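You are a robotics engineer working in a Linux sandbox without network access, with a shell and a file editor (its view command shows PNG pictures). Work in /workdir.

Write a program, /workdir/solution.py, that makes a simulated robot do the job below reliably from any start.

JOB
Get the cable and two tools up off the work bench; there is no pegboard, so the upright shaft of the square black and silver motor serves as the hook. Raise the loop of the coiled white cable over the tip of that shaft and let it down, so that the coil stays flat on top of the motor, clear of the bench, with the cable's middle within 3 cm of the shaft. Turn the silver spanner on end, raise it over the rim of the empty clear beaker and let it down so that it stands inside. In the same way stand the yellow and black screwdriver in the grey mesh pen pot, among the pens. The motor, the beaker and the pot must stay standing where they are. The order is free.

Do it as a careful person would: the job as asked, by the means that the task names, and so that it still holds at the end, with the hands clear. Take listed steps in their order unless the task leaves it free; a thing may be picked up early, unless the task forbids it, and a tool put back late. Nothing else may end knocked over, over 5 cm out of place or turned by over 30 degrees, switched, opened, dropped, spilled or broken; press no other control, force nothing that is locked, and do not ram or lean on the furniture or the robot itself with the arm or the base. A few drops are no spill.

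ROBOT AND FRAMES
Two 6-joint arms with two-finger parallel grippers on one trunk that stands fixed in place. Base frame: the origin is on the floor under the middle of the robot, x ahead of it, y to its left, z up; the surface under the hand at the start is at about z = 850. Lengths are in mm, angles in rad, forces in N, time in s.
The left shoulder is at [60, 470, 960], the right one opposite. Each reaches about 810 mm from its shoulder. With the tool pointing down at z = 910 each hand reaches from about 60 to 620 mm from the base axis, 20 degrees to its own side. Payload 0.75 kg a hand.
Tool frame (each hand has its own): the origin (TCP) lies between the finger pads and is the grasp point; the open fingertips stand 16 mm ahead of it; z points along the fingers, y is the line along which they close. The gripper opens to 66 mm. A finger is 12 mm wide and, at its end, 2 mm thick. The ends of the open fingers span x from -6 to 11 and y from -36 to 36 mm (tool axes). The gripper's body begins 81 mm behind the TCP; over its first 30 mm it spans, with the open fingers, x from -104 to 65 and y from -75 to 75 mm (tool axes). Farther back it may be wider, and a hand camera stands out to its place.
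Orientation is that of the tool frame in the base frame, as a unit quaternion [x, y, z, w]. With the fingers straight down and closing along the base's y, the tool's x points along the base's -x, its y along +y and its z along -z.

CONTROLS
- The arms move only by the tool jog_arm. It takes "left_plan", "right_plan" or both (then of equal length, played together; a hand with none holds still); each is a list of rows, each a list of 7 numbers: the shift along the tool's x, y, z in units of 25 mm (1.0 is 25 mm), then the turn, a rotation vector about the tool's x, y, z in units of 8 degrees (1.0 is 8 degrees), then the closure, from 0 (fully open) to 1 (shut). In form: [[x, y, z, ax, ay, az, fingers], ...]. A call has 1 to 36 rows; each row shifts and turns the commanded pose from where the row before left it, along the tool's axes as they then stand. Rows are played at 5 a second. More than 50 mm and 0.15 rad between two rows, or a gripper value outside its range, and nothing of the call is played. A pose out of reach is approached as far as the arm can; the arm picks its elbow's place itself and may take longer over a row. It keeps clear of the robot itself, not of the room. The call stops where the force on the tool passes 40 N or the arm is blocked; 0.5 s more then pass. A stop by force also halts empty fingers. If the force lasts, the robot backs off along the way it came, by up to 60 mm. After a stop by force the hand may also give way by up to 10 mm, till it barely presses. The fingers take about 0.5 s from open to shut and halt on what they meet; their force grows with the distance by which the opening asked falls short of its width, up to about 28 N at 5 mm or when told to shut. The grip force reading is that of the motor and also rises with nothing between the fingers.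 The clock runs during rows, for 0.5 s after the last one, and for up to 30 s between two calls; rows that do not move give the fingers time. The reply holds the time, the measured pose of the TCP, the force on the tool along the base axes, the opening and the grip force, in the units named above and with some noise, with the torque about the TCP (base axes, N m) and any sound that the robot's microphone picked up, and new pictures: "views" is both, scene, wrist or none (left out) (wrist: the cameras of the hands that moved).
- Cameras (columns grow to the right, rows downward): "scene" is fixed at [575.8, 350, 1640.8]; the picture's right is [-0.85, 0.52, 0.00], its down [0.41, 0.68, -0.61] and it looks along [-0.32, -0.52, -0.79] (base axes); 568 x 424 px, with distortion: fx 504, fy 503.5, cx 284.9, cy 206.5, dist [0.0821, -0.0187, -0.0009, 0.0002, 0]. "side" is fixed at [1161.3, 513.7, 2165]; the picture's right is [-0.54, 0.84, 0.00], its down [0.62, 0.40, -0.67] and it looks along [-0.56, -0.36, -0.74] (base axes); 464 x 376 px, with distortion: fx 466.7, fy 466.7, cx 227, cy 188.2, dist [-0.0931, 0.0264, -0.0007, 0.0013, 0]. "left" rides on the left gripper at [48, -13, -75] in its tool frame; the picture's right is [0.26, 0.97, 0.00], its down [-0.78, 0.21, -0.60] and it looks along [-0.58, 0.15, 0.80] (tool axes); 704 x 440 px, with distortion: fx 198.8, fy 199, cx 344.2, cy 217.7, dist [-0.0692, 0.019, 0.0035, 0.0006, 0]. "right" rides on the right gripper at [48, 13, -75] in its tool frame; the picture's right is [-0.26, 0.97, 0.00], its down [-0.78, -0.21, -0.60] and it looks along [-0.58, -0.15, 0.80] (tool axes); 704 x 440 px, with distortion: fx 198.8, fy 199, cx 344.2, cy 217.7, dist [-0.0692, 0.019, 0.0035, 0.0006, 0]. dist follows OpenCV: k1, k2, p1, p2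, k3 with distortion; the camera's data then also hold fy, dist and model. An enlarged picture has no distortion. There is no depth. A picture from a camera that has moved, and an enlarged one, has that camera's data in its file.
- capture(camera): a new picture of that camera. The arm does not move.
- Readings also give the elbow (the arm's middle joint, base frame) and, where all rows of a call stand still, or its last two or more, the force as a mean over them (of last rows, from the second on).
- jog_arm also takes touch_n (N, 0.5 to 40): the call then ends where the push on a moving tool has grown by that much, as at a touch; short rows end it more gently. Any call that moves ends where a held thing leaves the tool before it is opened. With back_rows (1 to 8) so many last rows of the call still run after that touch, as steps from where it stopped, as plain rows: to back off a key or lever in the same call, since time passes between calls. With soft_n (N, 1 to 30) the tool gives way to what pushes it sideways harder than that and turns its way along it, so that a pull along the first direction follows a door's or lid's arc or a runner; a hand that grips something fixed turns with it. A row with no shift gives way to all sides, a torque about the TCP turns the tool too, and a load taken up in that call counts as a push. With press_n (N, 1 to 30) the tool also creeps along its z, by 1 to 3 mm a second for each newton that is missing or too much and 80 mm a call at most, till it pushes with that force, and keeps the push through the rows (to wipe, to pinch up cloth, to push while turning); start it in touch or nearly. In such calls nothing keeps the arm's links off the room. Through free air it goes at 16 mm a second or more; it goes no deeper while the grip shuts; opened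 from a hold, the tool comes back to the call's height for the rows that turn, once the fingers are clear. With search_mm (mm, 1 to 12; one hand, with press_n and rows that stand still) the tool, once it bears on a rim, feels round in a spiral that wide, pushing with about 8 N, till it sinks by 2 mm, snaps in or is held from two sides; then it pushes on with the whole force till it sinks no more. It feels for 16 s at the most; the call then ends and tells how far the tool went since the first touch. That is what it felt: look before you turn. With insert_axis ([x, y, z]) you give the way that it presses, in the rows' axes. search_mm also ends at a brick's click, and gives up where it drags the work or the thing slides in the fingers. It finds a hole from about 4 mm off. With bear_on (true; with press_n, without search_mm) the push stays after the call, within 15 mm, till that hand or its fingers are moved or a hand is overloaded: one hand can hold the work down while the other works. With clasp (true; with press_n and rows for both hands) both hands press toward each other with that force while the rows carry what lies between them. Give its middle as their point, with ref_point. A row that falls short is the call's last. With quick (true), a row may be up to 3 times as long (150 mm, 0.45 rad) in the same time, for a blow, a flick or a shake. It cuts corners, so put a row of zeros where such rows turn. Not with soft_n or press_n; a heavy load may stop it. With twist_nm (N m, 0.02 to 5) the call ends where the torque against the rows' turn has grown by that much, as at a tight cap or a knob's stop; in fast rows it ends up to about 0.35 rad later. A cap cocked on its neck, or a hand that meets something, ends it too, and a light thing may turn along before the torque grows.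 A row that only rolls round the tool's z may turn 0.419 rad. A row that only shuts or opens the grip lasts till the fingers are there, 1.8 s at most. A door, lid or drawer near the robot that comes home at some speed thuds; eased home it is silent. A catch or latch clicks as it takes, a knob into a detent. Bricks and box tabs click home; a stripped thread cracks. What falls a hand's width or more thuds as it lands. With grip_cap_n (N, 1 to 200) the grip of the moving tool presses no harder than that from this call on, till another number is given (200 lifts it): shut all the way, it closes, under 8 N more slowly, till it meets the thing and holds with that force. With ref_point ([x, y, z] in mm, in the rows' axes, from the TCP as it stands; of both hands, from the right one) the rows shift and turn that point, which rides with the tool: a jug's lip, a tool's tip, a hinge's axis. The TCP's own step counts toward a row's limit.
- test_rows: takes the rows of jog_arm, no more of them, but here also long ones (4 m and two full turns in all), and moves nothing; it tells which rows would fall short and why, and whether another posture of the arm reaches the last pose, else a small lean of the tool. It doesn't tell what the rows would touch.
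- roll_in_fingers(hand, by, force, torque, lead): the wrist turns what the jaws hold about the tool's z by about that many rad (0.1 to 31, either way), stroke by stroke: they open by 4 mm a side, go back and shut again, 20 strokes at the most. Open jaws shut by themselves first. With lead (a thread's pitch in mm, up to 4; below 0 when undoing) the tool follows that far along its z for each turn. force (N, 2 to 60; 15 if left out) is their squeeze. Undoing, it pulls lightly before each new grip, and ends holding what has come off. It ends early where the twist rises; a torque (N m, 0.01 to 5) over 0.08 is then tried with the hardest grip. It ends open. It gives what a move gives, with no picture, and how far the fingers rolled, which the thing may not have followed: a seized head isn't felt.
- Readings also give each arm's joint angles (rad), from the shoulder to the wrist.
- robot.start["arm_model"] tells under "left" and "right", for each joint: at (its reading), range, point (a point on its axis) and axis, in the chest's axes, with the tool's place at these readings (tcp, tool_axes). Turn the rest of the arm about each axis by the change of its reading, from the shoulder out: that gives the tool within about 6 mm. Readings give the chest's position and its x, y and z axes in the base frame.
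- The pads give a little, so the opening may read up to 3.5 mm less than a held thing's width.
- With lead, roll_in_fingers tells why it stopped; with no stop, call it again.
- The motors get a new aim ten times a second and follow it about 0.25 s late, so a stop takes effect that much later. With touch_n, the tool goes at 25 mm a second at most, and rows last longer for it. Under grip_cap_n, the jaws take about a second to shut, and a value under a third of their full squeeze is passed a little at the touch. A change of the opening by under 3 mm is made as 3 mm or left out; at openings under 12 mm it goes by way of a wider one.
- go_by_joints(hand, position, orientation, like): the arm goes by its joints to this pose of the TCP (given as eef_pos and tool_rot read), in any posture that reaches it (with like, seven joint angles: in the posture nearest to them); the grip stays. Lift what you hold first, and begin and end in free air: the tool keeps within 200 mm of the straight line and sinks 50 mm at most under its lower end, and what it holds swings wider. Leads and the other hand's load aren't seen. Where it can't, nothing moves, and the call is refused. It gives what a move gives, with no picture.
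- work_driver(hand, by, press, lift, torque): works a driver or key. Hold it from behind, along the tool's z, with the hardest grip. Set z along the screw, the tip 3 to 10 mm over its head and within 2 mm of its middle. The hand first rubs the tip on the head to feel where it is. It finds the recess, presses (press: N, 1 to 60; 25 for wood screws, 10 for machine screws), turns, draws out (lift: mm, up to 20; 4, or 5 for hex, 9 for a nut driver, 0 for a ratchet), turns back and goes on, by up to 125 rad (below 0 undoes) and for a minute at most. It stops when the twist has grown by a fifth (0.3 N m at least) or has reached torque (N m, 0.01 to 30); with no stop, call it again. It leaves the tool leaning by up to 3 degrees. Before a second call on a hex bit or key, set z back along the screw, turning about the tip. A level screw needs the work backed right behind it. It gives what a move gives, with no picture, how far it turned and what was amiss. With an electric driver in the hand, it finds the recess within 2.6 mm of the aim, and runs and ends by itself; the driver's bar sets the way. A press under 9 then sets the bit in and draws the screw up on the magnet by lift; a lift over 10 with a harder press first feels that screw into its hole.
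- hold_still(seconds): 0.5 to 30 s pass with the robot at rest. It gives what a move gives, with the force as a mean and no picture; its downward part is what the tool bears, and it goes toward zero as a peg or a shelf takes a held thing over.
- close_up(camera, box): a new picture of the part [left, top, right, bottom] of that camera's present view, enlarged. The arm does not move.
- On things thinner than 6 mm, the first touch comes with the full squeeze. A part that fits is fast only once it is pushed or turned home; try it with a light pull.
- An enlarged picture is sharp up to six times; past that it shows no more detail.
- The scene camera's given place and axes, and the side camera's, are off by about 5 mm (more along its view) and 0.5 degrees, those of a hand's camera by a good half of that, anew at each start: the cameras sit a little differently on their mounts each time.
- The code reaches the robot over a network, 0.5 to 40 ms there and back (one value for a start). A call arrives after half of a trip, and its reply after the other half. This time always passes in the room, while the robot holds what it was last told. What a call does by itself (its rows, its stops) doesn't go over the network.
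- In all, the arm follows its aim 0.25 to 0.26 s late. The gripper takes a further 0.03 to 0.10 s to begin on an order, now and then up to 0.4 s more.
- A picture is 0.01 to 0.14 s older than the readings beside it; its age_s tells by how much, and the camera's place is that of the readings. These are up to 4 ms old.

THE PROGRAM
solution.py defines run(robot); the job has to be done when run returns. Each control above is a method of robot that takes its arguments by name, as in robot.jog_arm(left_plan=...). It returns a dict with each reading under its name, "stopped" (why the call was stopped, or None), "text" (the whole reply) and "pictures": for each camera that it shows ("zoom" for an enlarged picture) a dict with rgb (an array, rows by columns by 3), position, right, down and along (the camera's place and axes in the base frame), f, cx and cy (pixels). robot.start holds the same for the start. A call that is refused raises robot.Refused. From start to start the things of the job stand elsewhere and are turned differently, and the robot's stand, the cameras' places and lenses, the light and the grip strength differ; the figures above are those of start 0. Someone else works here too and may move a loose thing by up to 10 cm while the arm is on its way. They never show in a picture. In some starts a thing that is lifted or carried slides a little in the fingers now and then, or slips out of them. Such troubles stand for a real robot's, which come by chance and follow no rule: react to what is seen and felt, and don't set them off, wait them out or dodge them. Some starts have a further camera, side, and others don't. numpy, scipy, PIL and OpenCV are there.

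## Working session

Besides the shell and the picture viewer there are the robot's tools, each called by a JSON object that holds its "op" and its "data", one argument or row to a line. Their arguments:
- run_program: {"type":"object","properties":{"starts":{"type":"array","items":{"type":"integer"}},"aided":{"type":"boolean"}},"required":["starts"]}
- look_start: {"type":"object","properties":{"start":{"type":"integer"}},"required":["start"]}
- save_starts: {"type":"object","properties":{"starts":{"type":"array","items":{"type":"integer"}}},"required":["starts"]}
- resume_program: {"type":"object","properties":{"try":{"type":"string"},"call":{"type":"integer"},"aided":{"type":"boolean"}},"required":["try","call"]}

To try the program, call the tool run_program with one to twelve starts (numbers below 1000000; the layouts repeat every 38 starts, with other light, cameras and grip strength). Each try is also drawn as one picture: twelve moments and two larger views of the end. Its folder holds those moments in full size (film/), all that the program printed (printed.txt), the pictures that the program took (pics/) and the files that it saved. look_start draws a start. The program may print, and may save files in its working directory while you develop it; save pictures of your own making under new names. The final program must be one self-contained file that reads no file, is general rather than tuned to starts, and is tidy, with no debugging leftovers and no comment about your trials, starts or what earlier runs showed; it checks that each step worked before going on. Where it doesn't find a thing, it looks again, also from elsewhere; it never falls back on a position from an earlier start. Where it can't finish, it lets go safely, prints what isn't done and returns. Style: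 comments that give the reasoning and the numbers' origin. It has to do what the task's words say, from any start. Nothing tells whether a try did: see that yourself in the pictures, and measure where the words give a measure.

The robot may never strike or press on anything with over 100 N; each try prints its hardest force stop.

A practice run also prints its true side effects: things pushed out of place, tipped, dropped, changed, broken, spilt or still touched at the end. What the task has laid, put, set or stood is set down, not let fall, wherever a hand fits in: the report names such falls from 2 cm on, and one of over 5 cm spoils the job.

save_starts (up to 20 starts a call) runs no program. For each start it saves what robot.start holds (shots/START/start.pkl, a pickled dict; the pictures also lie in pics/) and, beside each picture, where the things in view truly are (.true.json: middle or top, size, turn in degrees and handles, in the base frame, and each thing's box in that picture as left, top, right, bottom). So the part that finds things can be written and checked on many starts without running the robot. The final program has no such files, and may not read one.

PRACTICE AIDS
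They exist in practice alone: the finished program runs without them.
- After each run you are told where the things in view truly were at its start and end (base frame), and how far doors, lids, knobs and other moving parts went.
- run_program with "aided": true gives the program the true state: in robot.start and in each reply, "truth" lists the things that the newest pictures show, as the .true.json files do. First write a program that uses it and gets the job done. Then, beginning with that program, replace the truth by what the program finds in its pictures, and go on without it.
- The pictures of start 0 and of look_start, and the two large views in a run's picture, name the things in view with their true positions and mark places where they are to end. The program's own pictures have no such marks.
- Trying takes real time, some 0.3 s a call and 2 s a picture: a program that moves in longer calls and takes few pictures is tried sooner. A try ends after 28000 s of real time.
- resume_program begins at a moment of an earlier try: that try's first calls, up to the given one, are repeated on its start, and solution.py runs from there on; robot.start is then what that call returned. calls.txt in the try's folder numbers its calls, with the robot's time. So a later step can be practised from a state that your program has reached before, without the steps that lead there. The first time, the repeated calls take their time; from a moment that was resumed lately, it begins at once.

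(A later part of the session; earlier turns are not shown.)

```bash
        top = HOVER[name] + LENGTH.get(name, MOTOR_H) + 25
        centre = self.things[TARGET[name]].p
        return centre + top / 3 * UP, discs(centre, (150, 0), (160, 95), (110, top))

    def near_target(self, name, view, earlier=None):
        return Patch(view, self.surroundings(name)[0], 280, earlier)

    def take_backdrops(self, name):
        """Take enlarged pictures round the target: to locate it closely, and to tell later what is NEW there.

        The thing itself is erased from them, or the place that it leaves would look like it.
        """
        target, patches = TARGET[name], {}
        for camera in self.cameras:
            balls = load_balls(name, self.things[name].shifted(camera.skew(name)))
            ghost = [discs(ball[:3], (ball[3] + 12, 0), (ball[3], ball[3])) for ball in balls]
            box = camera.frame(self.surroundings(name)[1])
            picture = camera.picture(box)
            camera.backdrops[name] = box, self.view(camera, picture, erased=ghost)
            patches[camera] = self.near_target(name, self.view(camera, picture))
        if not self.locate(target, patches, self.things[target].p, NEARBY):
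            raise Setback(f"a closer look does not show the {target}")

    def changes(self, camera, name, picture, shown=None):
        """A picture set against its backdrop, with the camera shifted so that it sees the target at the noted place."""
        target = TARGET[name]
        patch = self.near_target(name, self.view(camera, picture, target, shown), camera.backdrops[name][1])
        patch.place = patch.place - camera.skew(target)
        return patch

    # Getting about

    def room(self, arm, *without):
        stood = [TARGET[name] for name in self.placed if name in LENGTH]
        return Room(self.things, stood, self.arms, arm, without)

    def travel(self, arm, goal):
        opening = max(arm.opening, OPEN * (1 - arm.closure))
        if self.load and self.load.arm is arm:
            name, held = self.load.name, self.load.held
            droops = (0, 0.45, 0.9) if name in LENGTH else (0,)  # a tool may pivot in the fingers on the way
            swayed = np.concatenate([load_balls(name, pivoted(name, held, droop)) for droop in droops])
            arm.glide(self.room(arm, name).way(goal, opening, load_balls(name, held), swayed), CARRY_SPEED)
        else:
            arm.glide(self.room(arm).way(goal, opening), FREE_SPEED)
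        arm.settle(goal)

    @staticmethod
    def rise(arm, height):
        if height - arm.pose.p[2] > 15:
            arm.glide([raised(arm, arm.pose, height - arm.pose.p[2])], NEAR_SPEED)

    def park(self):
        """Take both hands out of the way. A correction holds only for the posture it was made in, so it is dropped."""
        for arm in self.arms:
            if np.linalg.norm(arm.pose.p - arm.offset - arm.parked.p) > 40:
                self.rise(arm, ABOVE_ALL)
                self.travel(arm, arm.parked.shifted(arm.offset))
            arm.correct(-arm.offset)

    # Picking up

    def aim_by_wrist(self, arm, name):
        """Correct the arm by where its camera sees the thing. False if the thing is gone or shows better elsewhere."""
        look, guess = self.looks[name], self.things[name]
        patch = self.wrist_patch(arm, guess.p, 220)
        score, seen = fit([patch], MODELS[look], guess, (24, 24, 0), (0, 0, 0.3))
        elsewhere, _ = fit([patch], MODELS[look], guess, (100, 100, 0), (0, 0, 0.3), 4.0)
        note("hover", name, score, share(patch, MODELS[look], seen), guess, seen, patch, arm.pose, elsewhere)
        # This close, the fingers hide and shade part of the thing, so less is asked of the match.
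        if elsewhere > score + 0.08 or score < 0.75 * SURE_NEAR[look] * max(share(patch, MODELS[look], seen), 0.4):
            return False
        arm.correct(guess.p - seen.p)
        self.things[name] = Pose(guess.p, seen.R)
        return True

    def approach(self, name):
        """Bring a hand to 50 mm above its grip on the thing, and return the arm and the grip."""
        def choose(arms, habit):
            return best_grasp([self.room(arm, name) for arm in arms], self.eyes, name, self.things[name],
                              self.things[TARGET[name]], self.tried[name], habit)

        arm, grip = choose(self.arms, 0.0)
        arm.closure = 1 - GRIP_OPENING[name] / OPEN
        self.travel(arm, lookout(arm, (self.things[name] @ grip).R, self.things[name].p))

        # Things may have been moved meanwhile. If the fixed cameras still see this one, any difference in the hand's
        # picture is the arm's error; if not, that picture is searched more widely and taken at its word.
        confirmed = name in self.survey()
        guess, look = self.things[name], self.looks[name]
        patch = self.wrist_patch(arm, guess.p, 280)
        found = search(patch, MODELS[look], guess.p, (45, 45) if confirmed else (130, 130))
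        note("lookout", name, confirmed, guess, found[:3], patch, arm.pose)
        if not found or found[0][0] < SURE_NEAR[look]:
            raise Setback(f"the hand's camera does not find the {name}")
        seen = found[0][1]
        self.things[name] = Pose(guess.p if confirmed else seen.p, seen.R)
        arm, grip = choose([arm], 1.0)
        arm.correct(self.things[name].p - seen.p)
        hover = (self.things[name] @ grip).shifted(50 * UP)
        self.travel(arm, raised(arm, hover, 70))
        arm.move(hover)
        if not self.aim_by_wrist(arm, name):
            raise Setback(f"the {name} is no longer under the hand")
        return arm, grip

    def straddle(self, arm, name, grip):
        """Set the open fingertips on the bench to either side of the thing, within 8 mm of the grip."""
        # The bench is met within about 7 mm of where it is expected. Twice that too high, the fingers are on a thing;
        # lower than that, they are past the bench's edge and go back to the bench's height.
        for _ in range(3):
            tool = self.things[name] @ grip
            arm.move(tool.shifted(20 * UP))
            short = arm.lower(tool, overshoot=9)
            note("down", name, short, tool, arm.pose)
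            if short > 14:
                raise Setback(f"the fingers met something above the {name}")
            if short > -9:
                arm.correct(-short * UP)
            else:
                self.rise(arm, tool.p[2] + 30)
                arm.move(tool.shifted(3 * UP))
            if not self.aim_by_wrist(arm, name):
                break
            if flat_distance((self.things[name] @ grip).p, arm.pose.p) < 8:
                return
            self.rise(arm, tool.p[2] + 20)
        raise Setback(f"the {name} is not between the fingers")

    def pick(self, name):
        arm, grip = self.approach(name)
        self.tried[name].append((arm.side, grip))
        self.straddle(arm, name, grip)
        held = in_hand(name, grip)
        self.load = load = Load(name, arm, arm.pose, arm.offset, held, held)
        arm.shut()
        note("shut", name, arm.opening, arm.pose)
        if not HELD_WIDTH[name][0] < arm.opening < HELD_WIDTH[name][1]:
            arm.release(GRIP_OPENING[name])
            raise Setback(f"the fingers did not close well on the {name}")
        if name == "spanner" and arm.opening < 8:  # so thin a grip is on its faces: it stands on edge in the fingers
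            load.grip = load.held = held @ Pose(8 * UP, turn((np.pi / 2, 0, 0)))

    # Putting in place

    def sight_hand(self, load, pictures):
        """Correct the arm by its hand's silhouette, which leaves only the slip to be found from the slender tool."""
        arm = load.arm
        fingers = arm.pose.apply(arm.shape(arm.opening)[0])
        patches = [self.changes(camera, load.name, picture, arm) for camera, picture in pictures.items()]
        patches = [patch for patch in patches if patch.share(fingers) > 0.5]
        if not patches:
            return False
        score, astray = find_hand(patches, arm.pose.p, arm.solids(), 16 * (len(patches) > 1))
        note("hand", load.name, score, astray, len(patches), patches, False, arm.pose)
        if score < SURE_HAND:
            return False
        arm.correct(astray)
        return True

    def sight(self, load, resting):
        """Find the held thing and its target in the same pictures, so that the cameras' errors cancel.

        `resting` tells that the thing has been let down, so that its height is known. False if either is not seen.
        """
        name, arm, target, model = load.name, load.arm, TARGET[load.name], RAISED[load.name]
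        pictures = {camera: camera.picture(camera.backdrops[name][0]) for camera in self.cameras}
        trusted = {camera: picture for camera, picture in pictures.items() if target in camera.skews}
        if name in LENGTH and not resting and not self.sight_hand(load, trusted):
            return False
        plain = {camera: self.near_target(name, self.view(camera, picture)) for camera, picture in pictures.items()}
        if not self.locate(target, plain, self.things[target].p, NEARBY, refine=False):
            return False
        patches = [self.changes(camera, name, picture) for camera, picture in trusted.items()]
        patches = [patch for patch in patches if share(patch, model, load.pose) > 0.4]
        if not patches:
            return False
        if name in LENGTH:
            score, seen = find_held(patches, name, arm.pose, load.held if resting else load.grip, resting)
        else:
            height = 20 * (len(patches) > 1 and not resting)
            score, seen = fit(patches, model, load.pose, (32, 32, height), (0.18, 0.18, 0.3), 4.0)
        visible = sum(share(patch, model, seen) for patch in patches)
        note("sight", name, score, visible, len(patches), load.pose, seen, self.things[target], patches, resting, arm.pose)
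        if score < SURE_HELD[name] * max(visible, 0.4):
            return False
        if name == "cable":
            arm.correct(((seen @ load.held.inverse()).p - arm.pose.p) * (1, 1, 0))
        elif resting and seen.R[:, 0] @ load.pose.R[:, 0] > np.cos(0.2):
            return True  # half hidden, a tool shows only a gross slip better than the sight from above did
        load.held = arm.pose.inverse() @ seen
        ray = UP if len(patches) > 1 else patches[0].place - seen.p
        load.ray = ray / ray[2]
        return True

    def well_placed(self, load, placing):
        """Whether a thing that rests in the fingers will be right once they open."""
        target = self.things[TARGET[load.name]].p
        if load.name == "cable":
            # The shaft is inside the coil's 24 mm, and the middle within the task's 30 mm, with 6 and 8 mm for error.
            middle = load.pose.apply((RING_TO_MIDDLE, 0, 0))
            return flat_distance(load.pose.p, target) < 18 and flat_distance(middle, target) < 22
        # The tip has passed inside the rim, and the screwdriver's is well over toward the wall that it leans away from.
        tip, top = load.pose.apply(tool_ends(load.name, load.held))
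        entered = flat_distance(tip + (RIM_H - FLOOR) * placing.slope, target) < 28
        behind = (target - tip) @ unit((top - tip) * (1, 1, 0))
        return entered and (load.name == "spanner" or behind > 14)

    def place(self, load):
        """Carry the thing over its target, sight and correct till it needs no more, let it down, check, and let go."""
        name, arm = load.name, load.arm
        shun, aimed = [], False
        self.rise(arm, arm.pose.p[2] + 130)
        arm.correct(-arm.offset)
        for _ in range(10):
            if not arm.holds():
                raise Setback(f"the {name} slipped out of the fingers")
            # A sight holds for the posture that it was made in, so after one the wrist should stay as it is.
            placing = best_placing(self.room(arm, name), self.eyes, name, load.held, self.things[TARGET[name]],
                                   arm.pose, habit=3.0 if aimed else 0.15, shun=shun)
            if placing is None:
                raise Setback(f"the hand cannot bring the {name} to its place as it holds it")
            near = (flat_distance(arm.pose.p, placing.above.p) < 15
                    and np.linalg.norm(turn_between(arm.pose.R, placing.above.R)) < 0.14)
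            self.travel(arm, placing.above)
            if not (aimed and near):
                aimed = self.sight(load, False)
                if not aimed:
                    shun.append(placing.above.R)  # show it to the cameras from another side
                continue
            short = arm.lower(placing.down, placing.slope)
            note("lowered", name, short, placing.down, arm.pose)
            # The touch gives the true height, and so the place along the line of sight. Stopping much too high, the
            # coil has met the shaft (24 mm), or a tool the rim or a pen.
            if short < (16 if name == "cable" else 30):
                arm.correct(-short * load.ray)
                self.sight(load, True)
                if arm.holds() and short > -OVERSHOOT and self.well_placed(load, placing):
                    self.let_go(load, placing)
                    return
            elif name in LENGTH and abs(RIM_H - FLOOR - short) < 25:
                arm.correct((RIM_H - FLOOR - short) * load.ray)
            arm.glide([arm.pose.shifted(max(placing.above.p[2] - arm.pose.p[2], 20) * placing.slope)], NEAR_SPEED)
            aimed = False
        raise Setback(f"the {name} could not be brought into place")

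    def let_go(self, load, placing):
        arm = load.arm
        self.things[load.name] = load.pose
        self.placed.add(load.name)
        arm.release(LET_GO[load.name])
        arm.glide([arm.pose.shifted(pose.p - placing.down.p) for pose in (placing.eased, placing.away)], EASE_SPEED)
        self.rise(arm, arm.pose.p[2] + 90)

    def put_back(self, load):
        """After a setback, lay what is still held down where it came from, or failing that where the hand is."""
        arm, name = load.arm, load.name
        if not arm.holds():
            # What left the fingers over its target may be in it. The review will tell.
            if flat_distance(load.pose.p, self.things[TARGET[name]].p) < 50 and load.pose.p[2] > BENCH + 50:
                self.placed.add(name)
            return
        load.returns += 1
        if load.returns <= 3:
            turned = np.linalg.norm(turn_between(arm.pose.R, load.origin.R)) > 0.3
            if turned or flat_distance(arm.pose.p, load.origin.p) > 40:
                self.rise(arm, BENCH + 80 + HOVER[name] * (1 + (name != "cable")))  # first out of its target
                self.travel(arm, raised(arm, load.origin, 130))
            arm.correct(load.offset - arm.offset)
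            arm.move(load.origin.shifted(40 * UP))
            arm.lower(load.origin)
        elif load.returns == 4:
            arm.lower(arm.pose.shifted((load.origin.p - arm.pose.p) * UP))
        arm.release(GRIP_OPENING[name])

    # Checking

    def likeness_in_place(self, camera, name):
        """How well a new picture shows the thing as the task wants it; 0 unless its target stands where it stood."""
        target = TARGET[name]
        foot, picture = self.things[target].p, camera.picture(camera.backdrops[name][0])
        plain = self.near_target(name, self.view(camera, picture))
        standing = search(plain, MODELS[target], foot + camera.skew(target), (40, 40))
        if not standing or standing[0][0] < SURE_STANDING:
            return 0
        patch = self.changes(camera, name, picture)
        if name in LENGTH:
            return find_stood(patch, name, foot + FLOOR * UP)
        found = search(patch, RAISED[name], foot + (MOTOR_H + REST[name]) * UP, (24, 24))
        if found and flat_distance(found[0][1].apply((RING_TO_MIDDLE, 0, 0)), foot) < 30:  # the task's 3 cm
            return found[0][0]
        return 0

    def review(self):
        """With the hands parked, check all that was placed. A doubtful thing counts unless it shows on the bench."""
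        for name in sorted(self.placed):
            score = max(self.likeness_in_place(camera, name) for camera in self.cameras)
            note("in place", name, score)
            if score < SURE_PLACED:
                self.placed.remove(name)
                pose = self.things.pop(name)
                if score > LIKELY_PLACED and name not in self.survey():
                    self.placed.add(name)
                    self.things[name] = pose

    def attempt(self, name):
        seen = self.survey()
        for wanted in (name, TARGET[name]):
            if wanted not in seen:
                self.hunt(wanted)
        self.take_backdrops(name)
        self.pick(name)
        self.place(self.load)

    def do(self):
        self.survey(self.robot.start["pictures"])
        attempts = dict.fromkeys(ORDER, 0)
        # Each round first leaves the hands empty and parked, so that the job ends that way whatever is left undone.
        # There are twice as many rounds as attempts, since that clearing up can meet with a setback too.
        for _ in range(2 * len(ORDER) * ATTEMPTS):
            try:
                if self.load:
                    self.put_back(self.load)
                    self.load = None
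                self.park()
                self.review()
                left = [name for name in ORDER if name not in self.placed and attempts[name] < ATTEMPTS]
                if not left:
                    break
                name = min(left, key=lambda name: attempts[name] // 3)  # a hard thing may be easier with others gone
                attempts[name] += 1
                self.attempt(name)
            except Exception as trouble:  # a refused call or an unreadable picture must not leave a thing in the air
                print(f"Setback: {trouble}.")
        for name, target in TARGET.items():
            if name in self.placed:
                print(f"The {name} is in its place at the {target}.")
            else:
                print(f"Not done: the {name} is not in its place at the {target}.")


def run(robot):
    Job(robot).do()
EOF
cat > mk.sh <<'EOF'
#!/bin/bash
# usage: mk.sh [log|scene|final]
cd /workdir/dev
python - "$1" <<'PY'
import sys,re
s='\n\n'.join(open(f'src/{f}.py').read() for f in 'a_geom b_see c_arm d_plan e_job'.split())
if sys.argv[1]=='final': s=re.sub(r'^ *(def )?note\(.*\n','',s,flags=re.M)
else:
    s=s.replace('print(f"Setback: {trouble}.")','print(f"Setback: {trouble}." if isinstance(trouble,Setback) else _tb.format_exc())')
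    s+=open('logger.py').read()
    if sys.argv[1]=='scene': s=s.replace('\n_SCENE_ONLY=False','\n_SCENE_ONLY=True')
open('../solution.py','w').write(s)
PY
python -m py_compile ../solution.py && wc -l ../solution.py
EOF
./mk.sh final; awk 'length>120{print FILENAME": "FNR": "length}' ../solution.py; grep -n 'note(' ../solution.py; python -m pyflakes ../solution.py 2>&1 | head; python plantest.py 2 'range(38)' cps > /tmp/f; python pt.py /tmp/f
```

```text
1650 ../solution.py
python3.13: No module named pyflakes
/tmp/f []
   ca cost mean 1.1 max 2.9 pick gap [21. 22. 23. 24. 24. 26. 26. 27.] way [12. 24. 27.] down [0. 0. 0. 0. 0. 0. 0. 0.] slack [0.2  0.21 0.28 0.31]
      pens: pick [29. 32. 36. 38. 38. 38. 40. 41. 41. 43.] place [15. 23. 27. 29. 29. 32. 35. 42. 42. 46.]
      known: pick 23be 23mo 24be 27po 27sp 29sp 30po 31po 32sc 34mo place 16be 19be 20po 29be 30po 32po 33be 39be 39po 47be
   sp cost mean 1.8 max 5.8 pick gap [ 5.  8. 13. 14. 15. 17. 17. 17.] way [33. 33. 33.] down [10. 12. 12. 14. 15. 15. 15. 15.] slack [0.24 0.28 0.37 0.37]
      pens: pick [ 93. 106. 137. 145. 148. 159. 163. 168. 169. 174.] place [ 35.  71.  82.  96. 104. 144. 155. 156. 160. 160.]
      known: pick 12ca 13ca 14be 15be 15mo 17be 17be 18be 20be 21be place 10be 12be 12be 16be 16be 16be 16be 16be 16be 17be
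   sc cost mean 2.8 max 6.3 pick gap [ 8.  8.  8. 11. 11. 11. 12. 12.] way [18. 18. 18.] down [ 9. 10. 12. 12. 13. 13. 14. 14.] slack [0.23 0.23 0.25 0.26]
      pens: pick [23. 29. 32. 33. 34. 35. 36. 38. 39. 41.] place [ 5.  5.  8.  9.  9. 11. 11. 11. 12. 12.]
      known: pick 18po 19po 24po 25po 30po 30po 30po 36po 39po 40po place 15po 16po 22po 26ca 29po 32po 32po 33po 33po 33po
```

```bash
cd /workdir/dev; ./mk.sh log
```

```text
1699 ../solution.py
```

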